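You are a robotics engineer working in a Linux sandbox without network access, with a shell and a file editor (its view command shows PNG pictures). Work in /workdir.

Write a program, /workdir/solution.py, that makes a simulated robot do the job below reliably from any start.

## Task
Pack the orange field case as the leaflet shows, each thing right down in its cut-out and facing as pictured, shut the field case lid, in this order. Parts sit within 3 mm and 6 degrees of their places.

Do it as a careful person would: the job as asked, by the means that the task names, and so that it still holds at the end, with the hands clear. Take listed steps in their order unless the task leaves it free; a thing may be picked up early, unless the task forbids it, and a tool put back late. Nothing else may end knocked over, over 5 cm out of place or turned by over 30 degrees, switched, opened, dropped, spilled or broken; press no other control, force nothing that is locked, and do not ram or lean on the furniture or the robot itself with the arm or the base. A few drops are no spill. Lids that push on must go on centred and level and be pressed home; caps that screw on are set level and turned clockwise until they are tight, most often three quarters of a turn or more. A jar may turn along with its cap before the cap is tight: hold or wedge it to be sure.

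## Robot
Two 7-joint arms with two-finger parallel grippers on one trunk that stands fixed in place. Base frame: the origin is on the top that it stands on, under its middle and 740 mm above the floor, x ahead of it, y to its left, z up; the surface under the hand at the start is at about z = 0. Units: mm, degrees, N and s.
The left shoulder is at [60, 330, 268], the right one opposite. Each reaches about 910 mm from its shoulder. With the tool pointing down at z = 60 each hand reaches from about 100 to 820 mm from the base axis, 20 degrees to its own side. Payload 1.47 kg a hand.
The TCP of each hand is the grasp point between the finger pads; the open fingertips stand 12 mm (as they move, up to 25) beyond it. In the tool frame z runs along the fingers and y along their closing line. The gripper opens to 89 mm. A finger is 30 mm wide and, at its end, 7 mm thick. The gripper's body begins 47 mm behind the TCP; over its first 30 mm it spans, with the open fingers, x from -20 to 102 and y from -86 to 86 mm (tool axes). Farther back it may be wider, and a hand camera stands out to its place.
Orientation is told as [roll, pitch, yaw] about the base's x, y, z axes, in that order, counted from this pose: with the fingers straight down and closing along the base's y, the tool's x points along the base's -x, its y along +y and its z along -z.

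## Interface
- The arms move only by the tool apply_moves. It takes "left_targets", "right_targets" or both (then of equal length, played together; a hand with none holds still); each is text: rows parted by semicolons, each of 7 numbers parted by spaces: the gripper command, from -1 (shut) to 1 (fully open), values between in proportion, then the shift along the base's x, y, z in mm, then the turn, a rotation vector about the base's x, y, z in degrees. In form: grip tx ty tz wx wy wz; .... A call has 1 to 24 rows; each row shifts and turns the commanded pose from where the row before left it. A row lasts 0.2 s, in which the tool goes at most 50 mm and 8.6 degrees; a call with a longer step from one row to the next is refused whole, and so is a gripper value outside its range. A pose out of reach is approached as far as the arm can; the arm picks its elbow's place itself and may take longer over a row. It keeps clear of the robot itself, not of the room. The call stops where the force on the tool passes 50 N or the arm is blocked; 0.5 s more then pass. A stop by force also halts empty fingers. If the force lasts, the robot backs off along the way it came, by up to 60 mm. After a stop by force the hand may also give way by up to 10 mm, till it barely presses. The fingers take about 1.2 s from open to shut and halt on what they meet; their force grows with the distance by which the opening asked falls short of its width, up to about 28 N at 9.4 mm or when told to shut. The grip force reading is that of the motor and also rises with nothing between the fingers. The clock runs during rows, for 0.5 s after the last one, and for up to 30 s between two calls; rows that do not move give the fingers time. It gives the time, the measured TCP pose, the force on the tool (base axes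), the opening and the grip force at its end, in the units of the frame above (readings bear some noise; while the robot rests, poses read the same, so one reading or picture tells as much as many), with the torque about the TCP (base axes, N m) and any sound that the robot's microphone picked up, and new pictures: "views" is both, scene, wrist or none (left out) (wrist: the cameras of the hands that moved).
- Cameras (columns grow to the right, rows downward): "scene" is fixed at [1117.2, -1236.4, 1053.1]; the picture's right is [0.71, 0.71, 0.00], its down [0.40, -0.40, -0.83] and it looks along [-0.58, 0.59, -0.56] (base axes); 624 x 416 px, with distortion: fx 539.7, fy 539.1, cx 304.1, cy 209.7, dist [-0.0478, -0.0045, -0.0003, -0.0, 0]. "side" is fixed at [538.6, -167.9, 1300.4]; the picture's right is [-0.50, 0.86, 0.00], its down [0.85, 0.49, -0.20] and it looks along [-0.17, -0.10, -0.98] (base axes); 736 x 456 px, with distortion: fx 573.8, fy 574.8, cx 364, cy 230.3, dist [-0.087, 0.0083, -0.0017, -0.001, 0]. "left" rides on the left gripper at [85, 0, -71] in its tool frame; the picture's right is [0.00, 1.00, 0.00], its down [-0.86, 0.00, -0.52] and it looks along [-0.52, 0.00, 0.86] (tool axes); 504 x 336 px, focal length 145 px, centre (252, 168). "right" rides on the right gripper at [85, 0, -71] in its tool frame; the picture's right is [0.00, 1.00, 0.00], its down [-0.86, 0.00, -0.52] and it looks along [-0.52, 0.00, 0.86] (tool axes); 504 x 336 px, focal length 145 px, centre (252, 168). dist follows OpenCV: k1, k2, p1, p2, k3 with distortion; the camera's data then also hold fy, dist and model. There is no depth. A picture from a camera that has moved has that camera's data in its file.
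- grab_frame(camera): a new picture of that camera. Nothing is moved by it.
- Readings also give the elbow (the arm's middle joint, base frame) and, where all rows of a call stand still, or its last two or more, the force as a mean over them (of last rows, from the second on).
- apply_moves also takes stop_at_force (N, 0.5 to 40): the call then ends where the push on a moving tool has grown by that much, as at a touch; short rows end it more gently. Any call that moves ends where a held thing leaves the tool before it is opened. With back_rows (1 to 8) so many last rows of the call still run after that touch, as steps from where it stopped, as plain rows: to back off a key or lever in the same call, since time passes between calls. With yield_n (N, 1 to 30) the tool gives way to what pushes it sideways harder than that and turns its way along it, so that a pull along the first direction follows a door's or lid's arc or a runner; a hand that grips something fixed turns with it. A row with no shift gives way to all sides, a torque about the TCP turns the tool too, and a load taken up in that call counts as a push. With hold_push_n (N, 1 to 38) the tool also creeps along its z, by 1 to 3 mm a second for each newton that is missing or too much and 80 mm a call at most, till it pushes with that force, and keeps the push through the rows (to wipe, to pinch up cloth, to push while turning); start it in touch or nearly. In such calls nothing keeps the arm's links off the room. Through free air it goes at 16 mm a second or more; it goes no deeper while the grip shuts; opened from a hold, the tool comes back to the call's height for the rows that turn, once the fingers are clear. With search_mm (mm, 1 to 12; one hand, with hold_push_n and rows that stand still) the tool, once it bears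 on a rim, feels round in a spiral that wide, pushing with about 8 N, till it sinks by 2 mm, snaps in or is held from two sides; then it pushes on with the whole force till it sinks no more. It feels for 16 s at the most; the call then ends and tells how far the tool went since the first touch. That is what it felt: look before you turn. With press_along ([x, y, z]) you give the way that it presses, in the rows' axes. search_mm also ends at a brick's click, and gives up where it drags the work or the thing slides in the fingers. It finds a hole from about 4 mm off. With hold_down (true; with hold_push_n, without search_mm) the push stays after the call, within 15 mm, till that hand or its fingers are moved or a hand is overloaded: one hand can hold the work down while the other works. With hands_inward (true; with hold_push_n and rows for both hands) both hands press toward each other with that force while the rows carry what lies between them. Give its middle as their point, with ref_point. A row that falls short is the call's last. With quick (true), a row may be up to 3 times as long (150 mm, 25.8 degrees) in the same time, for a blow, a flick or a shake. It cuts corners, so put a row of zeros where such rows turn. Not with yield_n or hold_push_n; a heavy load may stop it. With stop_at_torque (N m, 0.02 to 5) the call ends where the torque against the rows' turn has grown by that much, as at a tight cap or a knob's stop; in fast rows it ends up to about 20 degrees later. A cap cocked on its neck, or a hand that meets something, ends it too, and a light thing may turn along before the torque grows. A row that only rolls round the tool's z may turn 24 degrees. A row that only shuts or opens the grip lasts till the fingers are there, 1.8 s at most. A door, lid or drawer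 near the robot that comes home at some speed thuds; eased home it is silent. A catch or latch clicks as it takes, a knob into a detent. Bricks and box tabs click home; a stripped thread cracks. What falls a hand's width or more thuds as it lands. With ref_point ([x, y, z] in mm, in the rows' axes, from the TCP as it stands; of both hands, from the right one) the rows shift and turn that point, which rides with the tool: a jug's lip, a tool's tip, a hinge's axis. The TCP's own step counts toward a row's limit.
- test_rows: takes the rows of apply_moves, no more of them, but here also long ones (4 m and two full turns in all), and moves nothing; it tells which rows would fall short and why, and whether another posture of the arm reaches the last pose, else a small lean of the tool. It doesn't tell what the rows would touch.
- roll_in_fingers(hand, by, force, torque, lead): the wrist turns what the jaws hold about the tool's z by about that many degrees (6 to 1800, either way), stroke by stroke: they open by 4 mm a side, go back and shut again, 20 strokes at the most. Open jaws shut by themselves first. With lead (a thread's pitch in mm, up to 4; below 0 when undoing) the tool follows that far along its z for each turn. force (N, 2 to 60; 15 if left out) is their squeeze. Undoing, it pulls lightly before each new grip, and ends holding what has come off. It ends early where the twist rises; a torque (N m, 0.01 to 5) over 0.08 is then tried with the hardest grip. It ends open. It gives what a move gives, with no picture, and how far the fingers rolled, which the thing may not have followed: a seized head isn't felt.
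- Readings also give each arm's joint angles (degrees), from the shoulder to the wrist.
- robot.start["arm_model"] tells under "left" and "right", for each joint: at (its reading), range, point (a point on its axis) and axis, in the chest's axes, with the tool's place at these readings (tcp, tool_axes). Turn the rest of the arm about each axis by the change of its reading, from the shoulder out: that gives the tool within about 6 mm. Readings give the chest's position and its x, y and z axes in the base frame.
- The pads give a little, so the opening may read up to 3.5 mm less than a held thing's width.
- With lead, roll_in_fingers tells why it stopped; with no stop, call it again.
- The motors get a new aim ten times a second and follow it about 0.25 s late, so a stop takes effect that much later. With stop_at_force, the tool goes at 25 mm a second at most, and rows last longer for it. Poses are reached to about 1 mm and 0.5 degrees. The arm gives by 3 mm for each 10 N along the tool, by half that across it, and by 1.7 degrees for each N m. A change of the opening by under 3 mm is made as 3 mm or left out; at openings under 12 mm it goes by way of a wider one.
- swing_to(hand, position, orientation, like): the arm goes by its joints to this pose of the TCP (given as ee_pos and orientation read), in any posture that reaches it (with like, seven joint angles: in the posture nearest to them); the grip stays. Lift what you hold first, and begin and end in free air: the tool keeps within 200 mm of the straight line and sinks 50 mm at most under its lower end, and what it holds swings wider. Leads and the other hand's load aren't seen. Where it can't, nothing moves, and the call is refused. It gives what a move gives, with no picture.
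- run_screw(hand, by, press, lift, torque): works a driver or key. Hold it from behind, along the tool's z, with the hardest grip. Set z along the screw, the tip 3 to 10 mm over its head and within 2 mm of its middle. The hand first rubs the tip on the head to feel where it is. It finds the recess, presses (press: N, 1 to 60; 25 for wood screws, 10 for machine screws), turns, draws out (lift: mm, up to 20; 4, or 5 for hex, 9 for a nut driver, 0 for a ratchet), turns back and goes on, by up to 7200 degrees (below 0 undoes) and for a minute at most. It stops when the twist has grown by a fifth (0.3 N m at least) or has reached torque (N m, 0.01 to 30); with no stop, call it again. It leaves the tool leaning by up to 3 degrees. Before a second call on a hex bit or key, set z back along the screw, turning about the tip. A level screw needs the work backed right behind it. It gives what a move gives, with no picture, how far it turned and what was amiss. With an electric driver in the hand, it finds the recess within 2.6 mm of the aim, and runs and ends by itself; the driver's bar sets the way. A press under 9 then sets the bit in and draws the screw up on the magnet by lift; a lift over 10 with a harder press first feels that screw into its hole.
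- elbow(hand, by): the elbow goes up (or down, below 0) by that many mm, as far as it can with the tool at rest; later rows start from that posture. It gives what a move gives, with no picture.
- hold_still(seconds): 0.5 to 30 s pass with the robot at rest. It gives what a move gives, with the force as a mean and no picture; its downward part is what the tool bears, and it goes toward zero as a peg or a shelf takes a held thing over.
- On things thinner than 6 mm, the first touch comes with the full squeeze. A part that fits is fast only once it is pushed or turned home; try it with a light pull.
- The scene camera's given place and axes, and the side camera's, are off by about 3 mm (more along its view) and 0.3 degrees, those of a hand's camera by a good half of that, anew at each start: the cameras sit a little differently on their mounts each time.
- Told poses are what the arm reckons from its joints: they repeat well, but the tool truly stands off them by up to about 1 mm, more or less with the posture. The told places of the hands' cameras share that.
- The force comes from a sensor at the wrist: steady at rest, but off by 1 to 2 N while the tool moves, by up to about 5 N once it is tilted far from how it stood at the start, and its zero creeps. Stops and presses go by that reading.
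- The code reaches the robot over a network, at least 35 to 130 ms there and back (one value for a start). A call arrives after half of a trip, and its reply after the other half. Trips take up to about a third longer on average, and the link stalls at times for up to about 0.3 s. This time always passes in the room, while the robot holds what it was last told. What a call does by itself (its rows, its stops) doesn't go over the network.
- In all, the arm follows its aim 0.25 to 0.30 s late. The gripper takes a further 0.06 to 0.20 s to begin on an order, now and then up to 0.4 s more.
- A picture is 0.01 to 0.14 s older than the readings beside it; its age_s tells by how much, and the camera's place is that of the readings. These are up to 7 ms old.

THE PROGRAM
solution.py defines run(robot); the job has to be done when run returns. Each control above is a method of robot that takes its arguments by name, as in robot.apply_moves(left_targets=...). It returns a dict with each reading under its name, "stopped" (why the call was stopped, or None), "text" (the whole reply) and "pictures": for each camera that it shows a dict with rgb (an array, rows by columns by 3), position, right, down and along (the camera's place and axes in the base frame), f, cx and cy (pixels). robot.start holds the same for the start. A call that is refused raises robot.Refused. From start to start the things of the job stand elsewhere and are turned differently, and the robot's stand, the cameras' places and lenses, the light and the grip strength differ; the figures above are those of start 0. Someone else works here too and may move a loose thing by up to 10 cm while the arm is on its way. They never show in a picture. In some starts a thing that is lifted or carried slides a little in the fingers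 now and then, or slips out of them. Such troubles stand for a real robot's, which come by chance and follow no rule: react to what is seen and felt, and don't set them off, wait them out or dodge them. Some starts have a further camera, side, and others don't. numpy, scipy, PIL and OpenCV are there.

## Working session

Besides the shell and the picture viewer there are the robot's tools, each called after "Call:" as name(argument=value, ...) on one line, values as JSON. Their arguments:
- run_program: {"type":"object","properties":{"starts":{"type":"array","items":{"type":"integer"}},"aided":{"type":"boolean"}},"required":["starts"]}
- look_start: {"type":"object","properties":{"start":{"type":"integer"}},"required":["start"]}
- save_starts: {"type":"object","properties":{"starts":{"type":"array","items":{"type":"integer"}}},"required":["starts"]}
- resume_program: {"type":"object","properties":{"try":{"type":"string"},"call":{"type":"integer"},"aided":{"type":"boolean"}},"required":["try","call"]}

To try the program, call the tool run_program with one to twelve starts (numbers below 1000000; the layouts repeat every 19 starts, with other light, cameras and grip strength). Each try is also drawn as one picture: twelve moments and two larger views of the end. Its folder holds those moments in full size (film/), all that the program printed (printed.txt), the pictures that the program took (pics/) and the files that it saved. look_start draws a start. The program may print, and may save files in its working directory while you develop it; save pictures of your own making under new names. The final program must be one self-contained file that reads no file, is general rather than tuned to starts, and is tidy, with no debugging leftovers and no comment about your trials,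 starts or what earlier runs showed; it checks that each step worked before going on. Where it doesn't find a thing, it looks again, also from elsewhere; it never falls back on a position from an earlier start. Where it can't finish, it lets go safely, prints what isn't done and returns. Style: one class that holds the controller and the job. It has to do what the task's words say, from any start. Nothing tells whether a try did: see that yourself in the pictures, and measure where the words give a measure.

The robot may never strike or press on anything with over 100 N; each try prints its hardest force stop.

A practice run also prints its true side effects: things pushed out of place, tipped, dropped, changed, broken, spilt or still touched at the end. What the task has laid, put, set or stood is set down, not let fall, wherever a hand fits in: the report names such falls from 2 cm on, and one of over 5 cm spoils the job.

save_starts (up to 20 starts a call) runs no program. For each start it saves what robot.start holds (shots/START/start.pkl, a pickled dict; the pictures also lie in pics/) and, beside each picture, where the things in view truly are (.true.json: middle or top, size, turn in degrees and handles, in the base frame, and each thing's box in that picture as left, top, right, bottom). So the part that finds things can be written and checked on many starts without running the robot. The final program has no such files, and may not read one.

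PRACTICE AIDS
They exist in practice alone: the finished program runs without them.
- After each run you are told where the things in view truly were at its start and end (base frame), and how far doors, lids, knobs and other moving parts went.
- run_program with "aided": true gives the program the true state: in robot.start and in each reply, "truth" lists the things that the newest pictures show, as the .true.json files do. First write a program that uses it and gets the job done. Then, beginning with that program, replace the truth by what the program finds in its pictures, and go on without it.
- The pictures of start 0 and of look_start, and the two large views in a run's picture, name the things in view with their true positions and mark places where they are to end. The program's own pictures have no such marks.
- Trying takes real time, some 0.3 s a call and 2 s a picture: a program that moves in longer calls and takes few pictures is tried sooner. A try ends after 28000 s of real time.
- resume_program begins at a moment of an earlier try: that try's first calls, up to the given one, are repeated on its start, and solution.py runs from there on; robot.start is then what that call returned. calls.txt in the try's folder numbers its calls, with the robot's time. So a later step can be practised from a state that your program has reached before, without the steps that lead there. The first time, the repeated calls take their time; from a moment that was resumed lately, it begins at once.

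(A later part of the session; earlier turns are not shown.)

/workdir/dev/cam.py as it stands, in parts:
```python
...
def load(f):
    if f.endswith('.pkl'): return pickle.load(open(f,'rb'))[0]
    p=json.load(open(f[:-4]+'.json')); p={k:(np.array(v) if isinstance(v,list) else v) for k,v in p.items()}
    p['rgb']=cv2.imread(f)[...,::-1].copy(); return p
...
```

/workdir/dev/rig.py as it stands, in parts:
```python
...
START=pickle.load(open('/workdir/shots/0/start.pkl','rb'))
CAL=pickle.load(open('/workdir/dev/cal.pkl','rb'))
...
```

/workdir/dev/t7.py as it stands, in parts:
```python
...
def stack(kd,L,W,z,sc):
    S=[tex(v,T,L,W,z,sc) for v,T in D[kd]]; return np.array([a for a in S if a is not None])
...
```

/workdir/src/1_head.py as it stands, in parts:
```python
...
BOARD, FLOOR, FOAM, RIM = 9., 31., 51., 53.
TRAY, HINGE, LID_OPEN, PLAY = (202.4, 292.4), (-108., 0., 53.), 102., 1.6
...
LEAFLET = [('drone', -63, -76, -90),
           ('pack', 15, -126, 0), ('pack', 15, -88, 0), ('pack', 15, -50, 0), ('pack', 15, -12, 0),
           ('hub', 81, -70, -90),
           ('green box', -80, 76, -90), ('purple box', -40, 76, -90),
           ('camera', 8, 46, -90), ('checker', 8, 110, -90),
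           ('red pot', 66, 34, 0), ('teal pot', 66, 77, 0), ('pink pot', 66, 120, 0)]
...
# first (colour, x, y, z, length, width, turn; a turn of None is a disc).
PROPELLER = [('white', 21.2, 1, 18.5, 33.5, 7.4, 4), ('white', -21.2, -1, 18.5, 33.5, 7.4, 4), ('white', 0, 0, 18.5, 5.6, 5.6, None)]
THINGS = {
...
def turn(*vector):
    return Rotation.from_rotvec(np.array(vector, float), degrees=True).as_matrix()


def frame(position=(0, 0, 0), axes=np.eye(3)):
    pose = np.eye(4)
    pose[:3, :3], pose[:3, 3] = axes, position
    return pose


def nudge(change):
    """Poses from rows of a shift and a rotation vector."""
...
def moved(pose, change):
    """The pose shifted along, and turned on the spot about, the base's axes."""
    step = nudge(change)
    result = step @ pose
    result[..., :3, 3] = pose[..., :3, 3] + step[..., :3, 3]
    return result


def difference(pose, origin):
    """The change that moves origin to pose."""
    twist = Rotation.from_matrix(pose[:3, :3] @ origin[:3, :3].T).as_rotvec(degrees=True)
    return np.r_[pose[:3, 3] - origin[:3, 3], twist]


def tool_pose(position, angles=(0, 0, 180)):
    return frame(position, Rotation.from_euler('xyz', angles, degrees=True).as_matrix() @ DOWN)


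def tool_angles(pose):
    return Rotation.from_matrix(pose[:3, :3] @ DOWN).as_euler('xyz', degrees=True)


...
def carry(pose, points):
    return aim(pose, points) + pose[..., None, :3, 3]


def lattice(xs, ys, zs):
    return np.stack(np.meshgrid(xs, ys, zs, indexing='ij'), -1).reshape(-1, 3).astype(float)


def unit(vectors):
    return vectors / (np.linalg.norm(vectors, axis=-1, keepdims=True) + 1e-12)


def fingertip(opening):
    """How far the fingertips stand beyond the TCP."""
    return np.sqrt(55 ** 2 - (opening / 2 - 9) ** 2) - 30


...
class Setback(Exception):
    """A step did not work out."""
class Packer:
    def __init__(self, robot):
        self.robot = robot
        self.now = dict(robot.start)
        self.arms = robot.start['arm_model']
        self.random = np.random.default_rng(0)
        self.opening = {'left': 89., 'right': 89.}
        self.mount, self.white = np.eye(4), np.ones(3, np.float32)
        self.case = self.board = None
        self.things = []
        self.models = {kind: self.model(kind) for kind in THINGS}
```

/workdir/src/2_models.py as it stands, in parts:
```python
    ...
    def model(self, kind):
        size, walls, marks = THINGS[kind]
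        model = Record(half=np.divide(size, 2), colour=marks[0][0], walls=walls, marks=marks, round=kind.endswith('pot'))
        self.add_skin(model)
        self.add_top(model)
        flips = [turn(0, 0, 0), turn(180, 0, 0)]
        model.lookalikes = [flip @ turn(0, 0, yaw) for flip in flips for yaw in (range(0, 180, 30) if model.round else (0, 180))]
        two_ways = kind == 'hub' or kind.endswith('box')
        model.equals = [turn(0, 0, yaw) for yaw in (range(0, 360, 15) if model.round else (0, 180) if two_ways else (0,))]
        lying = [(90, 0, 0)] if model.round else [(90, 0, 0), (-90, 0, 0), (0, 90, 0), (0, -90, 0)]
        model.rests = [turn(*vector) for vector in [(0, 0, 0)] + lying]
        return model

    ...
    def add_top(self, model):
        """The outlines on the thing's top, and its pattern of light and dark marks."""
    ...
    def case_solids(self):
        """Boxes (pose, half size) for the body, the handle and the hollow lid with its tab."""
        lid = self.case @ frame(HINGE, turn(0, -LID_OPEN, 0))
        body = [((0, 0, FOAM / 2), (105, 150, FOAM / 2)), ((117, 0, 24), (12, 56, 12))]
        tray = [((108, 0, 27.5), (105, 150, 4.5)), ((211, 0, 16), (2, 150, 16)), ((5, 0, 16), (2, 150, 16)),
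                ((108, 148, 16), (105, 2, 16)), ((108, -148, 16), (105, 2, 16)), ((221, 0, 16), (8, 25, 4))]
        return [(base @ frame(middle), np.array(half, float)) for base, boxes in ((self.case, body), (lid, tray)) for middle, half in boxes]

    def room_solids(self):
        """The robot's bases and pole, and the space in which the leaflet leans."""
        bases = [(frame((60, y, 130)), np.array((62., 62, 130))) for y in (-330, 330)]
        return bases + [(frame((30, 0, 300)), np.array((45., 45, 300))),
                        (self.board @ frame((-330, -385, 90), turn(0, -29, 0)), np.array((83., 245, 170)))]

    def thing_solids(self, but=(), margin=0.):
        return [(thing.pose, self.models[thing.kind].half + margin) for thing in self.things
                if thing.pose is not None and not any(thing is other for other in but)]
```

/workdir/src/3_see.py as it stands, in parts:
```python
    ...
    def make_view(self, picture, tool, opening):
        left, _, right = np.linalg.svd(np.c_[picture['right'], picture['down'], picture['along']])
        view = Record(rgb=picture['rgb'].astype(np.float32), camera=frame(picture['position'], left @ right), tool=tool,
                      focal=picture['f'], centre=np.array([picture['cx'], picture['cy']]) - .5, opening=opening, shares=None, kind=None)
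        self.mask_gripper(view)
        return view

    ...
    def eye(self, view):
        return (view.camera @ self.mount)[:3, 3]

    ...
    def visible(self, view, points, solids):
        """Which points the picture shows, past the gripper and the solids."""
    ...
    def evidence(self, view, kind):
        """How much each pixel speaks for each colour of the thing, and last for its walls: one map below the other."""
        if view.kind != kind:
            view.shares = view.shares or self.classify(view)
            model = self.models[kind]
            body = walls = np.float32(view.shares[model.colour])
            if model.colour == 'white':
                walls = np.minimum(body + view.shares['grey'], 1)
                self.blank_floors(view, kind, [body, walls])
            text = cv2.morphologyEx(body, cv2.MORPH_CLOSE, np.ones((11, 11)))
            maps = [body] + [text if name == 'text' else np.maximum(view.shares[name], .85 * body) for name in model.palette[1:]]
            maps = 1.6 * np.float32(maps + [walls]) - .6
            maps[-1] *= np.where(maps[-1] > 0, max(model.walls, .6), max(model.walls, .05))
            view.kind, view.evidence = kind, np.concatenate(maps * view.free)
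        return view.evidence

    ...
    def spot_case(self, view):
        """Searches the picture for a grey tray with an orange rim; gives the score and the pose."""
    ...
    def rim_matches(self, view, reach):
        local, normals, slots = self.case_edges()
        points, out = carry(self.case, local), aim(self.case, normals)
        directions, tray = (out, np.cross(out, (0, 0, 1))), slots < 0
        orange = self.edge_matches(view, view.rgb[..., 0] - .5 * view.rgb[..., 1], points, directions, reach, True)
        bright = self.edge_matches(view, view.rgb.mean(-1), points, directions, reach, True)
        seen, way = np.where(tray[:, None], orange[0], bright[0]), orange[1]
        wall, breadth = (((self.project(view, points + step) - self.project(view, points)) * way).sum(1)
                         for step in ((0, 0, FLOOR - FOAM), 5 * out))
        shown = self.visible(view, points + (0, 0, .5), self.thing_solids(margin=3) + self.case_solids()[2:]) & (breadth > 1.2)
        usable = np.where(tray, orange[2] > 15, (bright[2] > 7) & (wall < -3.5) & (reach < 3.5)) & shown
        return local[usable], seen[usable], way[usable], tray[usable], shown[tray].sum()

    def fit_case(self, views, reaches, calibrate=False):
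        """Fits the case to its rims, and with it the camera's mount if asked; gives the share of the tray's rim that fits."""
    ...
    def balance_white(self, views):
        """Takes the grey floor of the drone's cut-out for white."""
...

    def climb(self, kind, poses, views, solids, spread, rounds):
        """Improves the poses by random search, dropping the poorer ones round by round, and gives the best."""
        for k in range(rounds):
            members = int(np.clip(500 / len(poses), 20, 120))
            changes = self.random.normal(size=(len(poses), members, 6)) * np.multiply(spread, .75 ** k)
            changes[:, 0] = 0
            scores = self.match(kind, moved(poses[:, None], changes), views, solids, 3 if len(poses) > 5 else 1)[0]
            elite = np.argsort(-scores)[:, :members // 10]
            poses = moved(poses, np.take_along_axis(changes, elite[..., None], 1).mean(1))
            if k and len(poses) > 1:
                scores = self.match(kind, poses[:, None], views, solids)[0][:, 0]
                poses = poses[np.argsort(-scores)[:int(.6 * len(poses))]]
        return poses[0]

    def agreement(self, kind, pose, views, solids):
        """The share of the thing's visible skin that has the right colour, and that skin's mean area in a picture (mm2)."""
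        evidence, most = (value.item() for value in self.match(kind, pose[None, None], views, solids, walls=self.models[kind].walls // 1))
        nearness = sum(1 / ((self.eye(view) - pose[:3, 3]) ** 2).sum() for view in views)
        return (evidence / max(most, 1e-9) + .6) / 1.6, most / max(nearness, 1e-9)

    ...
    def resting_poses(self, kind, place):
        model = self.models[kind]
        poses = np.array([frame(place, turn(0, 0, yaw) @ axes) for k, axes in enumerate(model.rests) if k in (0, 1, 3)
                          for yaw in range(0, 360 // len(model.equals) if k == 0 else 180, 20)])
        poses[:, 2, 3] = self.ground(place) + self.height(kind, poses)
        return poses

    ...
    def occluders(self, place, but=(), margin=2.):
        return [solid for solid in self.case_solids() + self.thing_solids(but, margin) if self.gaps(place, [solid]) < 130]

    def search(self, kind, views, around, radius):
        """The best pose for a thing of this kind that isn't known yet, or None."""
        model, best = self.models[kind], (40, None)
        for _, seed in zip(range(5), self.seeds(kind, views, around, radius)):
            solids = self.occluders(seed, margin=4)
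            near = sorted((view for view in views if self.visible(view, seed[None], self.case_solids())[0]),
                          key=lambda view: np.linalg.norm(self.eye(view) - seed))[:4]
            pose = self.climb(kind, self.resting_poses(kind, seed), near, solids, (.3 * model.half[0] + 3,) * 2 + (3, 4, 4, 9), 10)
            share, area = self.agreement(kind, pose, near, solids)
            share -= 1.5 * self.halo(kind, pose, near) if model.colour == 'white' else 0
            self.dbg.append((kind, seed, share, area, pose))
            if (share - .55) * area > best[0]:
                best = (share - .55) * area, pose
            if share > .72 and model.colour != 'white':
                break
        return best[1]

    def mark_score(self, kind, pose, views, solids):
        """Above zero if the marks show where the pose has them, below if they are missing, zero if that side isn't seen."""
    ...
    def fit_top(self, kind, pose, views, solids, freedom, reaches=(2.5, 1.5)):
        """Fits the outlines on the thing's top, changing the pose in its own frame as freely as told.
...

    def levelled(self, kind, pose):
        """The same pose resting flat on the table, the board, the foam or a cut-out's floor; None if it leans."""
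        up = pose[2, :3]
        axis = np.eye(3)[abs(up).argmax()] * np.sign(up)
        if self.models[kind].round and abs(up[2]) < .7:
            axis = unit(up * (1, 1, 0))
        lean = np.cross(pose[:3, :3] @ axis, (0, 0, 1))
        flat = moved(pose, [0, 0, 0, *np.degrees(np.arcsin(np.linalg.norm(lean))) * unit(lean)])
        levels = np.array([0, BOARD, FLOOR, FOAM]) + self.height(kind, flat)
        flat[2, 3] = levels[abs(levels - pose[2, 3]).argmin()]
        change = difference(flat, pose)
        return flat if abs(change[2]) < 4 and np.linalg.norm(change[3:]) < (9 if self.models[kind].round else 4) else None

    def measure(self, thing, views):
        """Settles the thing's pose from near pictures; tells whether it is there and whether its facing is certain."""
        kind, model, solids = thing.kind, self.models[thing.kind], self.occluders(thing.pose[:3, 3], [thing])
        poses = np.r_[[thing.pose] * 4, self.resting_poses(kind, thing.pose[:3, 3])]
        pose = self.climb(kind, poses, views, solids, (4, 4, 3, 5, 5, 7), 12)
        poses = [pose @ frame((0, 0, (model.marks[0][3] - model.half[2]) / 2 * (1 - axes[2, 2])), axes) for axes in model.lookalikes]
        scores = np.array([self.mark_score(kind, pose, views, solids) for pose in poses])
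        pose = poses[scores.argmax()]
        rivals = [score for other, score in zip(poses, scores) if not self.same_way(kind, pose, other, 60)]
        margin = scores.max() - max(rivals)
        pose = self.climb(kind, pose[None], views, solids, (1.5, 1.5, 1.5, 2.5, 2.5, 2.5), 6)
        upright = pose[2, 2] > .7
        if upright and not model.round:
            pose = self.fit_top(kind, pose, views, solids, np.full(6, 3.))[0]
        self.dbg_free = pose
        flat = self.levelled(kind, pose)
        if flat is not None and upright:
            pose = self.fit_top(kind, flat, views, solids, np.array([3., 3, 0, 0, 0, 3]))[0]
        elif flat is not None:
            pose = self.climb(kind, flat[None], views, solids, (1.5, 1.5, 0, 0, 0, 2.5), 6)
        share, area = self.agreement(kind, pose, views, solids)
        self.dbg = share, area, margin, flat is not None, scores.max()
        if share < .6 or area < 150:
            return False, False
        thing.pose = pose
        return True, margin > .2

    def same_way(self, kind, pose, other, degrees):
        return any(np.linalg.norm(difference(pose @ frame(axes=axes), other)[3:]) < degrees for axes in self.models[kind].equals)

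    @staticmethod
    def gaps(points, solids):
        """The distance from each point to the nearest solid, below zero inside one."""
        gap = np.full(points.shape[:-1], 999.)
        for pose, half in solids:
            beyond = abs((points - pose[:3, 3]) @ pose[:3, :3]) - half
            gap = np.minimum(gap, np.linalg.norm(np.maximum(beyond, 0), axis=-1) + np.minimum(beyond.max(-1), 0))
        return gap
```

```bash
cd /workdir/src; python - <<'E'
s=open('1_head.py').read()
a=s.index("PROPELLER = "); b=s.index('DOWN =')
s=s[:a]+'''PROPELLER = [('white', 21.05, 1, 18.7, 32.7, 7.4, 4), ('white', -21.05, -1, 18.7, 32.7, 7.4, 4), ('white', 0, 0, 18.6, 5.4, 5.4, None)]
THINGS = {
    'drone': ((120, 55, 38), 0, [('olive', -2.8, 0, 13.5, 109.5, 32, 0), ('black', -17.9, 20.9, 15.7, 51.5, 9, 0),
                                 ('black', -17.9, -20.9, 15.7, 51.5, 9, 0), ('white', -8.1, 0, 17.8, 75.2, 17.3, 0)]),
    'pack': ((74, 19, 35), .5, [('blue', .4, 0, 16.7, 73.6, 18, 0), ('text', -13, 0, 17.5, 34, 7, 0), ('white', 32.6, 0, 17.6, 9.1, 11.9, 0)]),
    'hub': ((96, 22, 36), 0, [('white', 0, 0, 17.1, 93.9, 20, 0)] + [('black', x, 0, 18, 11.6, 4.7, 0) for x in (-33, -11, 11, 33)]),
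    'camera': ((44, 28, 41), 0, [('white', 0, 0, 15.6, 43.6, 27.7, 0), ('black', 8.9, 0, 18.8, 18, 18, None), ('red', -12.1, 0, 17.9, 6.4, 6.4, None)]),
    'checker': ((52, 26, 36), .5, [('yellow', 0, 0, 16.8, 51.7, 25.7, 0), ('black', -17, 0, 18.4, 7.4, 7.4, None), ('olive', 7, 0, 18, 30, 16, 0)]),
    **{colour + ' box': ((104, 22, 37), .5, [(colour, 0, 0, 17.9, 103, 21.2, 0)] + PROPELLER) for colour in ('green', 'purple')},
    **{colour + ' pot': ((28, 28, 38), .5, [(colour, 0, 0, 18.4, 27.4, 27.4, None), ('text', 0, 0, 19, 18, 6, 0)]) for colour in ('red', 'teal', 'pink')}}

# Where the hands wait, and the places (x, y and height in the board's frame) from which the table is searched.
PARKED = {'left': (300, 420, 420), 'right': (480, -300, 400)}
CASE_VIEWS = [(10, 0, 200, 180), (20, 40, 120, 260), (20, -40, 120, 100), (-20, 0, 110, 180)]
TABLE_VIEWS = [(90, -150), (90, -380), (-60, -400), (-50, -270), (20, 0), (90, 110), (60, 330), (-70, 400), (-60, 270)]

'''+s[b:]
s=s.replace("""        self.things = []
""","""        self.things = [Record(kind=kind, pose=None, slot=None, tried=[]) for kind, *_ in LEAFLET]
        self.held = None
""")
s=s.replace('''def fingertip(opening):''','''def raised(pose, height):
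    return frame((0, 0, height)) @ pose


def drawn_back(tool, distance):
    return tool @ frame((0, 0, -distance))


def fingertip(opening):''')
open('1_head.py','w').write(s)

s=open('2_models.py').read()
s=s.replace("        self.add_top(model)\n","        self.add_top(model)\n        self.add_grasps(model)\n")
s=s.replace('''    @staticmethod
    def covers''','''    def add_grasps(self, model):
        """Tool poses in the thing's frame: square to a face or slanting over an edge, in the middle or near an end."""
        grasps, half = [], model.half
        for across in [1] if model.round else np.flatnonzero(half < 38):
            plane = np.delete(np.eye(3), across, 0)
            lengthwise = plane[(plane @ half).argmax()]
            for angle in np.add.outer((0, 90, 180, 270), (0, 20, 38, 52, 70)).ravel():
                out = np.round((np.cos(np.radians(angle)), np.sin(np.radians(angle))), 9) @ plane
                depth, reach = abs(out) @ half, lengthwise @ half - 18
                tip = np.sign(out) * np.maximum(13.5 - half, 0) if angle % 90 else out * (depth - np.clip(2 * depth - 23, 12, 18))
                for shift in (0, -reach, reach) if reach > 12 and abs(out @ lengthwise) < .9 else (0,):
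                    for closing in np.outer((1, -1), np.eye(3)[across]):
                        tool = frame(tip + shift * lengthwise + out * fingertip(2 * half[across]), np.c_[np.cross(out, closing), closing, -out])
                        if self.gaps(carry(tool, self.body_points()), [(np.eye(4), half)]).min() > 6:
                            grasps.append((tool, 2 * half[across], abs(shift) / 20 + (0, 0, 2)[across] + 2 * (half[across] > 30),
                                           out[2] == 1 and shift == 0 and half[across] < 30))
        model.grasps, model.widths, model.dislike, model.inserting = (np.array(part) for part in zip(*grasps))

    @staticmethod
    def covers''')
s=s.replace("""        return [(thing.pose, self.models[thing.kind].half + margin) for thing in self.things
                if thing.pose is not None and not any(thing is other for other in but)]""","""        but = [*but, self.held and self.held.thing]
        return [(thing.pose, self.models[thing.kind].half + margin) for thing in self.things
                if thing.pose is not None and not any(thing is other for other in but)]""")
open('2_models.py','w').write(s)

s=open('3_see.py').read()
s=s.replace("walls=self.models[kind].walls // 1))","walls=0))")
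s=s.replace("max(model.walls, .6), max(model.walls, .05))",".6 + .8 * model.walls, .05 + model.walls)")
s=s.replace("""        shown = self.visible(view, points + (0, 0, .5), self.thing_solids(margin=3) + self.case_solids()[2:]) & (breadth > 1.2)
""","""        solids = self.thing_solids(margin=3) + self.case_solids()[2:]
        if self.held:
            solids.append((view.tool @ self.held.pose, self.models[self.held.thing.kind].half + 5))
        shown = self.visible(view, points + (0, 0, .5), solids) & (breadth > 1.2)
""")
a=s.index('    def levelled'); b=s.index('    def same_way')
s=s[:a]+'''    def levelled(self, kind, pose):
        """The same pose resting flat on the table, the board, the foam or a cut-out's floor; None if it leans."""
        model, up = self.models[kind], pose[2, :3]
        axis = unit(up * (1, 1, 0)) if model.round and abs(up[2]) < .7 else np.eye(3)[abs(up).argmax()] * np.sign(up)
        lean = np.cross(pose[:3, :3] @ axis, (0, 0, 1))
        flat = moved(pose, [0, 0, 0, *np.degrees(np.arcsin(np.linalg.norm(lean))) * unit(lean)])
        levels = np.array([0, BOARD, FLOOR, FOAM]) + self.height(kind, flat)
        flat[2, 3] = levels[abs(levels - pose[2, 3]).argmin()]
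        change, ground = difference(flat, pose), self.ground(carry(flat, .9 * model.points))
        even = np.ptp(ground) == 0 and ground[0] < FOAM
        return flat if abs(change[2]) < 4.5 and np.linalg.norm(change[3:]) < (15 if even else 10 if model.round else 4.5) else None

    def fit_flat(self, kind, pose, views, solids):
        """Fits a pose that keeps its height and its lean."""
        pose = self.climb(kind, pose[None], views, solids, (1.5, 1.5, 0, 0, 0, 2.5), 6)
        return self.fit_top(kind, pose, views, solids, np.array([3., 3, 0, 0, 0, 3]))[0] if pose[2, 2] > .9 else pose

    def measure(self, thing, views):
        """Settles the thing's pose from near pictures; tells whether it is there and whether the way it faces is certain."""
        kind, model, solids = thing.kind, self.models[thing.kind], self.occluders(thing.pose[:3, 3], [thing])
        pose = self.climb(kind, np.r_[[thing.pose] * 4, self.resting_poses(kind, thing.pose[:3, 3])], views, solids, (4, 4, 3, 5, 5, 7), 12)
        poses = [pose @ frame((0, 0, (model.marks[-1][3] - model.half[2]) * (axes[2, 2] < 0)), axes) for axes in model.lookalikes]
        scores = [self.mark_score(kind, pose, views, solids) for pose in poses]
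        pose = poses[np.argmax(scores)]
        rivals = [score for other, score in zip(poses, scores)
                  if other[:3, 2] @ pose[:3, 2] < 0 or (pose[2, 2] > .7 and not self.same_way(kind, pose, other, 60))]
        pose = self.climb(kind, pose[None], views, solids, (1.5, 1.5, 1.5, 2.5, 2.5, 2.5), 6)
        if pose[2, 2] > .7 and not model.round:
            pose = self.fit_top(kind, pose, views, solids, np.full(6, 3.))[0]
        self.dbg_free = pose
        flat = self.levelled(kind, pose)
        if flat is not None:
            pose = self.fit_flat(kind, flat, views, solids)
        share, area = self.agreement(kind, pose, views, solids)
        self.dbg = share, area, max(scores) - max(rivals), flat is not None, max(scores)
        if share < .55 or area < 100:
            return False, False
        thing.pose = pose
        return True, max(scores) - max(rivals) > .2

'''+s[b:]
s=s.replace("        model, best = self.models[kind], (40, None)\n","        model, best = self.models[kind], (20, None)\n        self.dbg = []\n")
a=s.index('    @staticmethod\n    def gaps')
s=s[:a]+'''    @staticmethod
    def gaps(points, solids, most=150.):
        """The distance from each point to the nearest solid, below zero inside one."""
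        gap = np.full(points.shape[:-1], most)
        for pose, half in solids:
            near = (abs(points - pose[:3, 3]) < abs(pose[:3, :3]) @ half + most).all(-1)
            beyond = abs((points[near] - pose[:3, 3]) @ pose[:3, :3]) - half
            gap[near] = np.minimum(gap[near], np.linalg.norm(np.maximum(beyond, 0), axis=-1) + np.minimum(beyond.max(-1), 0))
        return gap

'''
open('3_see.py','w').write(s)
E
cat > 4_move.py <<'E'
    # ---- The arms and the room that they need

    def pose(self, hand='right'):
        return tool_pose(self.now[hand + '_ee_pos'], self.now[hand + '_orientation'])

    def forward(self, hand, joints):
        """For rows of joint angles: the tool's poses, and a point on each joint's axis with its direction."""
        arm, points, axes = self.arms[hand], [], []
        pose = np.tile(frame(self.now['chest position'], np.transpose(self.now['chest axes'])), (len(joints), 1, 1))
        for point, axis, angles in zip(np.array(arm['point']), unit(np.array(arm['axis'])), (joints - arm['at']).T):
            points.append(pose[:, :3, :3] @ point + pose[:, :3, 3])
            axes.append(pose[:, :3, :3] @ axis)
            link = nudge(np.outer(angles, np.r_[0, 0, 0, axis]))
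            link[:, :3, 3] = point - link[:, :3, :3] @ point
            pose = pose @ link
        return pose @ frame(arm['tcp'], np.transpose(arm['tool_axes'])), np.stack(points, 1), np.stack(axes, 1)

    def inverse(self, hand, poses):
        """Joint angles with the elbow up, the points on the joints' axes, and which poses are within easy reach."""
        side, free = 1 if hand == 'right' else -1, [0, 1, 3, 4, 5, 6]
        wrist = drawn_back(poses, 250)[:, :3, 3] - self.arms[hand]['point'][0]
        bearing, yaw = np.degrees(np.arctan2(wrist[:, 1], wrist[:, 0])), np.degrees(np.arctan2(-poses[:, 0, 1], poses[:, 1, 1]))
        joints = np.tile([0., 0, 0, 120, 0, 60, 0], (len(poses), 1))
        joints[:, 0], joints[:, 6] = side * bearing, side * ((bearing - yaw) % 360 - 180)
        links, open_ = np.zeros((len(poses), 7, 3)), np.arange(len(poses))
        for _ in range(20):
            if len(open_):
                reached, links[open_], axes = self.forward(hand, joints[open_])
                twist = Rotation.from_matrix(poses[open_, :3, :3] @ reached[:, :3, :3].transpose(0, 2, 1), assume_valid=True).as_rotvec()
                error = np.c_[poses[open_, :3, 3] - reached[:, :3, 3], 200 * twist]
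                rows = np.concatenate([np.cross(axes, reached[:, None, :3, 3] - links[open_]), 200 * axes], 2)[:, free]
                step = np.degrees(np.linalg.solve(rows @ rows.transpose(0, 2, 1) + 25 * np.eye(6), rows @ error[..., None]))[..., 0]
                joints[np.ix_(open_, free)] += step * np.minimum(1, 25 / (abs(step).max(1, keepdims=True) + 1e-9))
                open_ = open_[abs(error).max(1) > 1]
        easy = ((joints > (-150, -100, -1, 22, -110, 10, -150)) & (joints < (150, 100, 1, 179, 110, 160, 150))).all(1) & (links[:, 3, 0] > -80)
        easy[open_] = False
        return joints, links, easy

    @staticmethod
    def body_points():
        """Points on the gripper's body and its camera, in the tool's frame."""
        across = [-52, -26, 0, 26, 52]
        camera = [(x, y, z) for x, z in ((50, -85), (70, -78), (86, -69), (102, -60), (115, -83), (90, -100)) for y in (-17, 0, 17)]
        return np.r_[lattice([-27, 0, 27], across, [-47, -65]), lattice([-35, 0, 35], across, [-85, -115, -145]),
                     lattice([-62, -48], [-16, 0, 16], [-80, -102, -125]), camera]

    def hand_points(self, opening):
        tip, half = fingertip(opening), opening / 2
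        span, back = (np.interp(opening, [0, 31, 62, 89], values) for values in ([52, 66, 79, 86], [42, 44, 54, 66]))
        profile = [(half + out, tip - behind) for out, behind in ((0, 0), (7, 0), (8, 6), (13, 12), (14, 20), (18, 30), (25, 40), (33, 52))]
        profile += [(span, -back), (span - 10, -back - 25)]
        return np.r_[[(x, side * y, z) for y, z in profile for side in (-1, 1) for x in (-15, -5, 5, 15)], self.body_points()]

    def obstacles(self, hand, but=()):
        other = self.pose('left' if hand == 'right' else 'right')
        fixed = [(self.board @ frame((0, 0, BOARD / 2)), np.array((140, 390, BOARD / 2))), (other @ frame((30, 0, -140)), np.array((90., 90, 160)))]
        return fixed + self.room_solids() + self.case_solids() + self.thing_solids(but)

    def clearance(self, hand, poses, points, solids):
        """For each tool pose the least gap of the arm and of these points on the tool, -1 out of reach; and the joint angles."""
        joints, gap = np.zeros((len(poses), 7)), np.full(len(poses), -1.)
        for chunk in np.array_split(np.arange(len(poses)), len(poses) // 1000 + 1):
            world = carry(poses[chunk], points)
            gap[chunk] = np.minimum(self.gaps(world, solids, 25.), world[..., 2]).min(1)
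        clear = gap > -3
        joints[clear], links, easy = self.inverse(hand, poses[clear])
        share = np.linspace(0, 1, 8)[:, None]
        arm = np.concatenate([links[:, 3:4] * share + links[:, 5:6] * (1 - share), carry(poses[clear], lattice([0], [0], range(-250, -160, 25)))], 1)
        arm_gap = np.minimum(self.gaps(arm, solids, 80.), arm[..., 2]) - np.where(np.arange(arm.shape[1]) < 8, 55, 46)
        gap[clear] = np.where(easy, np.minimum(gap[clear], arm_gap.min(1, initial=25)), -9)
        return gap, joints

    def between(self, hand, start, end, step):
        """Poses from start to end, about a step apart; the wrist turns the way that its joint allows."""
        ends = []
        for pose in (start, end):
            wrist = drawn_back(pose, 250)[:3, 3] - self.arms[hand]['point'][0]
            angles, bearing = tool_angles(pose), np.degrees(np.arctan2(wrist[1], wrist[0]))
            ends.append(np.r_[pose[:3, 3], angles[:2], bearing + (angles[2] - bearing) % 360])
        change = ends[1] - ends[0]
        count = int(max(np.linalg.norm(change[:3]), 6 * np.linalg.norm(change[3:])) / step) + 1
        return [tool_pose(row[:3], row[3:]) for row in np.linspace(*ends, count + 1)[1:]]

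    def route(self, hand, start, goal, points, solids):
        """The corners of a clear way for the tool, as low and as direct as may be, or None."""
        middle = self.case[0, 3]
        for height in (0, 100, 130, 170, 230, 330):
            for lane in (0, middle + 30, middle + 90):
                corners = [start] + [moved(end, [max(lane - end[0, 3], 0), 0, max(height - end[2, 3], 0), 0, 0, 0]) for end in (start, goal)] + [goal]
                path = np.array([start] + [pose for a, b in zip(corners, corners[1:]) for pose in self.between(hand, a, b, 10)])
                gap, joints = self.clearance(hand, path, points, solids)
                along = np.arange(len(path))
                wanted = np.minimum(np.minimum(gap[0] + along, gap[-1] + along[::-1]) - 3, 9)
                if gap[-1] > 0 and (gap > wanted).all() and abs(np.diff(joints[gap > -3], axis=0)).max(initial=0) < 20:
                    return corners
        return None

    # ---- Moving

    def send(self, hand, rows, **options):
        """Plays rows of a shift and a turn; tells whether they ran to their end."""
        rows = [' '.join('%.3f' % value for value in (self.opening[hand] / 44.5 - 1, *row)) for row in rows]
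        for first in range(0, len(rows), 24):
            reply = self.robot.apply_moves(**{hand + '_targets': ';'.join(rows[first:first + 24])}, **options)
            self.now.update(reply, heard=reply.get('heard'))
            if reply['stopped'] and 'left the tool' in reply['stopped'] and self.held:
                self.lose_hold()
            if reply['stopped']:
                return False
        return True

    def follow(self, hand, corners, step=42., **options):
        path = [self.pose(hand)]
        for corner in corners:
            path += self.between(hand, path[-1], corner, step) + [corner] * (corner is not corners[-1])
        return self.send(hand, [difference(b, a) for a, b in zip(path, path[1:])], **options)

    def feel_to(self, hand, goal, force=6., step=4.):
        """Goes slowly toward the goal; tells whether it got there without a touch."""
        return self.follow(hand, [goal], step, stop_at_force=force)

    def settle(self, hand, goal):
        for _ in range(5):
            error = difference(goal, self.pose(hand))
            if abs(error).max() < .25 or not self.follow(hand, [goal], 5, stop_at_force=6):
                break

    def grip(self, hand, opening):
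        self.opening[hand] = min(opening, 89)
        self.send(hand, [np.zeros(6)])

    def tool_points(self, hand):
        """Points on the hand and on what it holds."""
        points = self.hand_points(self.now[hand + '_gripper_width'])
        return np.r_[points, carry(self.held.pose, self.shell(self.held.thing.kind))] if self.held and self.held.hand == hand else points

    def shell(self, kind):
        return lattice(*[np.linspace(-half, half, int(half / 10) + 2) for half in self.models[kind].half])

    def try_travel(self, hand, goal):
        corners = self.route(hand, self.pose(hand), goal, self.tool_points(hand), self.obstacles(hand))
        if corners and not self.follow(hand, [b for a, b in zip(corners, corners[1:]) if not np.allclose(a, b)]):
            raise Setback('the way was blocked')
        return corners is not None

    def travel(self, hand, goal):
        if not self.try_travel(hand, goal):
            raise Setback('there is no clear way')

    def swing(self, hand, goal):
        """Goes to a pose in free air by the joints, which also brings the elbow back up."""
        like = self.inverse(hand, goal[None])[0][0]
        self.now.update(self.robot.swing_to(hand=hand, position=goal[:3, 3].tolist(), orientation=tool_angles(goal).tolist(), like=like.tolist()))

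    def park(self, hand):
        self.travel(hand, tool_pose(PARKED[hand]))

E
cat > 5_look.py <<'E'
    # ---- Looking

    def look(self):
        reply = self.robot.grab_frame(camera='right')
        self.now.update(reply)
        return self.make_view(reply['pictures']['right'], self.pose(), self.now['right_gripper_width'])

    def look_from(self, places):
        """Pictures from those of the places (x, y, height, yaw in the board's frame) that can be reached."""
        return [self.look() for x, y, height, yaw in places if self.try_travel('right', self.board @ tool_pose((x, y, height), (0, 0, yaw)))]

    def find_case(self):
        """Finds the case from above, then measures it and the camera's mount from nearer."""
        for shift in ((0, 0, 0), (-60, 120, 0), (40, -120, 0)):
            self.swing('right', tool_pose(np.add(PARKED['right'], shift)))
            view = self.look()
            score, self.case = self.spot_case(view)
            if score > .7:
                self.fit_case([view], (4, 2))
                self.board = self.case if self.board is None else self.board
                offset = np.r_[(self.case - self.board)[:2, 3], 0, 0]
                views = self.look_from(CASE_VIEWS + offset)
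                if self.fit_case([view] + views, (10, 5, 3, 2, 1.5), calibrate=True) > .5:
                    return views
        raise Setback('the open case is not to be seen')

    def loose(self):
        return [thing for thing in self.things if thing.slot is None and not (self.held and self.held.thing is thing)]

    def update_things(self, views, around=None, radius=700.):
        """Forgets the loose things that aren't where they were, and searches for the missing ones."""
        for thing in self.loose():
            if thing.pose is not None and (around is None or np.linalg.norm(thing.pose[:2, 3] - around) < radius):
                share, area = self.agreement(thing.kind, thing.pose, views, self.occluders(thing.pose[:3, 3], [thing]))
                if share < .5 and area > 150:
                    thing.pose = None
        for thing in sorted(self.loose(), key=lambda thing: not self.models[thing.kind].walls):
            if thing.pose is None:
                thing.pose = self.search(thing.kind, views, self.board[:2, 3] if around is None else around, radius + 120)
                thing.tried = []

    def survey(self, views=()):
        """Searches the table, from other sides too if a thing is missing."""
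        for height, yaw in ((170, 180), (190, 130), (150, 230)):
            views = list(views)[-9:] + self.look_from((x, y, height, yaw) for x, y in TABLE_VIEWS)
            self.update_things(views)
            if all(thing.pose is not None for thing in self.loose()):
                return

    def look_at(self, place, side):
        """A near picture of the place, as much from that side as the arm can."""
        spots = lattice([115, 60, 5, -50], [-125, -65, 0, 65, 125], [1])
        spots = spots[(spots[:, 0] > 30) | (spots[:, 1] == 0)]
        poses = np.array([tool_pose((*place[:2], place[2] + height), (0, 0, yaw)) @ frame(spot * (-1, -1, 0))
                          for height in (80, 120, 170) for yaw in range(45, 316, 45) for spot in spots])
        gap, joints = self.clearance('right', poses, self.tool_points('right'), self.obstacles('right'))
        eyes = carry(poses, [(85, 0, -71)])[:, 0]
        sight = np.linspace(eyes, np.broadcast_to(place + (0, 0, 20), eyes.shape), 30)
        hidden = (self.gaps(sight, self.case_solids(), 10.) < 3).any(0)
        cost = (np.linalg.norm(unit(eyes - place) - unit(np.asarray(side, float)), axis=1) + np.linalg.norm(eyes - place, axis=1) / 250
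                + abs(joints[:, 6]) / 400 + hidden)
        for k in np.flatnonzero(gap > 12)[np.argsort(cost[gap > 12])][:6]:
            if self.try_travel('right', poses[k]):
                return [self.look()]
        return []

    def inspect(self, thing):
        """Measures the thing from near by, searching for it anew if it isn't there."""
        for _ in range(4):
            if any(other.pose is None for other in self.loose()) and (thing.pose is None or not self.gave_up_search):
                self.survey()
                self.gave_up_search = any(other.pose is None for other in self.loose())
            if thing.pose is None:
                break
            place, views = thing.pose[:3, 3], []
            level = thing.pose[:3, 2] * (1, 1, 0)
            sides = [(0, .5, 1), (0, -.5, 1)] if thing.pose[2, 2] > .7 or np.linalg.norm(level) < .5 else np.outer((1, -1), unit(level)) + (0, 0, 1)
            for side in [*sides, (1, 0, 1), (-1, 0, 1)]:
                views += self.look_at(place, side)
                there, certain = self.measure(thing, views) if len(views) > 1 else (True, False)
                if certain or not there:
                    break
            if not there:
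                thing.pose = None
            self.update_things(views, place[:2], 140.)
            if there and thing.pose is not None:
                return
        raise Setback('the %s is not to be found' % thing.kind)

E
cat > 6_plan.py <<'E'
    # ---- Planning

    def grasp_costs(self, thing, hand, poses, spare=12., allowed=True, ways=()):
        """How awkward each grasp is with the thing at each of the poses; infinite where it can't be made.

        The ways are changes of the tool's pose that have to be clear as well."""
        model, solids = self.models[thing.kind], self.obstacles(hand, [thing])
        tools = poses[:, None] @ model.grasps
        costs = np.full(tools.shape[:2], np.inf)
        upright = (abs(tools[..., 2, 1]) < (.2 if model.round else .6)) & (tools[..., 2, 2] < -.55) & allowed
        for width in np.unique(model.widths):
            chosen, points = upright & (model.widths == width), self.hand_points(min(width + spare, 89))
            gap, joints = self.clearance(hand, tools[chosen], points, solids)
            for way in ways:
                gap = np.minimum(gap, self.clearance(hand, way(tools[chosen]), points, solids)[0])
            awkward = 6 / (np.maximum(gap, 0) + 1) + 4 * (1 + tools[chosen][:, 2, 2]) + (joints[:, 6] / 130) ** 6 + 30 / (joints[:, 3] + 1)
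            costs[chosen] = np.where(gap > .5, awkward + 20 / (joints[:, 5] + 1), np.inf)
        return costs + model.dislike + 6 * (hand == 'left')

    def free_places(self, thing):
        """Poses in which the thing may be set down for a new grasp, and how awkward each is."""
        model, solids, poses = self.models[thing.kind], self.thing_solids([thing]) + self.case_solids()[:1], []
        for side in (-1, 1):
            for ys, count in (([230, 280, 330], 2), ([470], 1)):
                spots = carry(self.board, lattice([-75, -25, 25, 75], side * np.array(ys), [25]))
                worth = self.gaps(spots, solids, 100.) - np.abs(np.linalg.norm(spots[:, :2] - (60, -330), axis=1) - 430) / 20
                for _ in range(count):
                    spot = spots[worth.argmax()]
                    worth[np.linalg.norm(spots - spot, axis=1) < 80] = -99
                    poses += [frame(spot, turn(0, 0, yaw) @ axes) for axes in model.rests for yaw in range(0, 360, 45)]
        poses = np.array(poses)
        poses[:, 2, 3] = self.ground(poses[:, :3, 3]) + self.height(thing.kind, poses)
        room = self.gaps(carry(poses, self.shell(thing.kind)), solids).min(1)
        awkward = 40 / np.maximum(room, 1) + np.linalg.norm(poses[:, :2, 3] - thing.pose[:2, 3], axis=1) / 400 + 3 * (poses[:, 2, 2] < .7)
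        return poses[room > 10], awkward[room > 10]

    def plan(self, thing, slot=None, away_from=None):
        """The first move on the cheapest way to the cut-out, or else to a free place away from a point; None if there is none."""
        model, pose = self.models[thing.kind], thing.pose
        if model.round and abs(pose[2, 2]) < .9:
            pose = pose @ frame(axes=turn(0, 0, np.degrees(np.arctan2(pose[2, 1], pose[2, 0]))))
        starts = np.array([pose @ frame(axes=axes) for axes in model.equals])
        ways = [lambda tools, d=d: drawn_back(tools, d) for d in (20, 45)] + [lambda tools, d=d: raised(tools, d) for d in (20, 45)]
        hands, take = ['right', 'left'], []
        for hand in hands:
            costs = self.grasp_costs(thing, hand, starts, ways=ways)
            for other, tool in thing.tried:
                alike = np.linalg.norm((starts[:, None] @ model.grasps - tool)[..., :3, :] * (20, 20, 20, 1), axis=(2, 3)) < 8
                costs += 8 * alike * (other == hand)
            take.append(costs)
        take, count = np.hstack(take), len(model.grasps)
        goals, ends = np.zeros((0, 4, 4)), np.zeros((0, 2 * count))
        if slot is not None:
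            goals = np.array([self.place(slot) @ frame(axes=axes) for axes in model.equals[::6]])
            ends = np.hstack([self.grasp_costs(thing, 'right', goals, 6., model.inserting), np.full((len(goals), count), np.inf)])
        finish = ends.min(0, initial=np.inf)
        step = self.first_move(thing, starts, take, goals, ends, slot, 22.)
        if step:
            return step
        places, awkward = self.free_places(thing)
        needed = ['right'] if np.isfinite(take[:, :count]).any() else hands
        holds = np.hstack([self.grasp_costs(thing, hand, places, allowed=hand in needed) for hand in hands])
        if slot is None:
            onward = np.where((np.linalg.norm(places[:, :2, 3] - away_from[:2], axis=1) > 170) & (places[:, 2, 2] > .7), 0, 500.)
            onward[np.linalg.norm(places[:, :2, 3] - away_from[:2], axis=1) < 170] = np.inf
            onward += awkward
        else:
            to_go = finish
            for _ in range(4):
                onward = (holds + to_go).min(1) + awkward + 10
                to_go = np.minimum(finish, (holds + onward[:, None]).min(0, initial=np.inf))
        return self.first_move(thing, starts, take, np.r_[goals, places], np.r_[ends, holds + onward[:, None]], slot, np.inf, len(goals))

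    def first_move(self, thing, starts, take, goals, ends, slot, limit, final=4):
        """The cheapest pair of a grasp and a place to let go that has a clear way between them."""
        model = self.models[thing.kind]
        total = take.min(0) + ends
        for index in np.argsort(total, axis=None)[:12]:
            goal, column = np.unravel_index(index, total.shape)
            if not total[goal, column] < limit:
                break
            hand, k = ('right', 'left')[column // len(model.grasps)], column % len(model.grasps)
            step = Record(thing=thing, hand=hand, grasp=model.grasps[k], width=model.widths[k], start=starts[take[:, column].argmin()],
                          goal=goals[goal], slot=slot if goal < final else None)
            points = np.r_[self.hand_points(step.width), carry(np.linalg.inv(step.grasp), self.shell(thing.kind))]
            if self.route(hand, raised(step.start @ step.grasp, 45), raised(step.goal @ step.grasp, 45), points, self.obstacles(hand, [thing])):
                return step
        return None

    def make_room(self, thing):
        """A move that takes a neighbour out of the thing's way."""
        others = [other for other in self.loose() if other is not thing and other.pose is not None]
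        gaps = [self.gaps(carry(thing.pose, self.shell(thing.kind)), [(other.pose, self.models[other.kind].half)]).min() for other in others]
        for gap, other in sorted(zip(gaps, others), key=lambda pair: pair[0]):
            if gap < 130:
                self.inspect(other)
                step = self.plan(other, away_from=thing.pose[:3, 3])
                if step:
                    return step
        raise Setback('the %s can not be grasped' % thing.kind)

E
cat > 7_job.py <<'E'
    # ---- Handling

    def lose_hold(self):
        thing, self.held = self.held.thing, None
        thing.pose = None
        raise Setback('the %s slipped out of the fingers' % thing.kind)

    def pick(self, step):
        thing, hand, kind = step.thing, step.hand, step.thing.kind
        thing.pose = step.start
        self.grip(hand, step.width + 12)
        self.travel(hand, drawn_back(thing.pose @ step.grasp, 45))
        if hand == 'right':
            views, solids = [self.look()], self.occluders(thing.pose[:3, 3], [thing])
            pose = self.fit_flat(kind, thing.pose, views, solids)
            if np.linalg.norm((pose - thing.pose)[:3, 3]) > 4 or self.agreement(kind, pose, views, solids)[0] < .5:
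                raise Setback('the %s is no longer where it was' % kind)
        tool = thing.pose @ step.grasp
        thing.tried.append((hand, tool))
        self.settle(hand, drawn_back(tool, 45))
        if not self.feel_to(hand, tool):
            raise Setback('the fingers met something on their way to the %s' % kind)
        self.settle(hand, tool)
        self.grip(hand, 0)
        if abs(self.now[hand + '_gripper_width'] - step.width + 1) > 5:
            self.grip(hand, step.width + 12)
            raise Setback('the fingers did not close on the %s as they should' % kind)
        slack = np.linalg.inv(self.pose(hand)) @ tool
        pitch = np.degrees(np.arctan2(slack[0, 2], slack[2, 2]))
        self.held = Record(thing=thing, hand=hand, origin=thing.pose, width=step.width,
                           pose=frame(slack[:3, 3] * (1, 0, 1), turn(0, pitch, 0)) @ np.linalg.inv(step.grasp))
        if step.slot is not None:
            self.note_hold()
        if not self.follow(hand, [raised(self.pose(hand), 45)], 15):
            raise Setback('the %s does not come free' % kind)

    def fit_held(self, view, pose, free):
        """Fits the held thing's top in the tool's frame; if not free, it keeps its depth and its pitch in the fingers."""
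        freedom = np.r_[3, 3, 3 * free, 4 * free * abs(pose[1, :2]).round(), 0 if self.models[self.held.thing.kind].round else 3]
        fitted, share = self.fit_top(self.held.thing.kind, view.tool @ pose, [view], [], freedom)
        return np.linalg.inv(view.tool) @ fitted, share

    def note_hold(self):
        """Measures where the thing sits in the fingers while it still rests on what is under it."""
        held, view = self.held, self.look()
        pose, share = self.fit_held(view, held.pose, False)
        self.log_hold('grip', view, pose, share)
        if share > .4:
            held.pose = pose
        held.seen = self.fit_held(view, held.pose, True)[0]

    def check_hold(self, view):
        """Follows the thing if it has slid in the fingers."""
        held, kind = self.held, self.held.thing.kind
        pose, share = self.fit_held(view, held.pose, False)
        self.log_hold('hover', view, pose, share)
        if share > .5 and abs(difference(pose, held.pose)).max() < .7:
            held.pose = pose
            return
        guesses = view.tool @ np.array([moved(held.pose, [0, 0, down, 0, pitch, 0]) for down in (0, 5) for pitch in (0, -10, 10)])
        rough = self.climb(kind, guesses, [view], [], (2, 0, 2, 0, 4, 0), 8, view.tool[:3, :3])
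        if self.agreement(kind, rough, [view], [])[0] < .45:
            self.lose_hold()
        seen, share = max((self.fit_held(view, guess, True) for guess in (held.seen, np.linalg.inv(view.tool) @ rough)), key=lambda fit: fit[1])
        held.pose, held.seen = seen @ np.linalg.inv(held.seen) @ held.pose, seen
        self.log_hold('slid', view, held.pose, share)

    def tool_for(self, pose, height):
        """Where the tool has to be for the held thing to be that high above the pose."""
        return raised(pose, height) @ np.linalg.inv(self.held.pose)

    def let_go(self, spare):
        held, self.held = self.held, None
        held.thing.pose = self.pose(held.hand) @ held.pose
        self.grip(held.hand, held.width + spare)
        self.follow(held.hand, [drawn_back(self.pose(held.hand), 45)], 15)

    def set_down(self, pose):
        hand = self.held.hand
        self.travel(hand, self.tool_for(pose, 45))
        self.follow(hand, [self.tool_for(pose, 20)], 15)
        self.settle(hand, self.tool_for(pose, 20))
        self.feel_to(hand, self.tool_for(pose, -8), 4., 2.)
        self.let_go(12)

    def insert(self, slot, goal):
        """Lowers the held thing into its cut-out, feeling for the rim and the floor."""
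        held, depth, aside = self.held, FOAM - FLOOR, np.zeros(6)
        way = np.linalg.inv(self.place(slot)) @ goal
        self.travel('right', self.tool_for(goal, 45))
        self.feel_to('right', self.tool_for(goal, depth + 14), 4.)
        view = self.look()
        self.check_hold(view)
        self.check_case(view)
        for _ in range(6):
            goal = moved(self.place(slot) @ way, aside)
            self.settle('right', self.tool_for(goal, depth + 4))
            idle = self.wrench()
            height = self.lower(goal)
            self.log_lower(height, idle)
            if height < depth - 6:
                self.let_go(6)
                return
            force, moment = self.wrench() - idle
            held.pose = np.linalg.inv(self.pose()) @ raised(self.pose() @ held.pose, depth - height)
            touch = self.pose()[:3, 3] + 1000 * np.cross(force, moment) / max(force @ force, 1) - goal[:3, 3]
            self.follow('right', [raised(self.pose(), 4)], 4)
            before, view = held.pose, self.look()
            self.check_case(view)
            held.pose, share = self.fit_held(view, held.pose, False)
            self.log_hold('rim', view, held.pose, share)
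            if np.linalg.norm((held.pose - before)[:3, 3]) < .7:
                aside[:3] -= 1.1 * goal[:3, :2] @ unit(touch @ goal[:3, :2] / self.models[held.thing.kind].half[:2])
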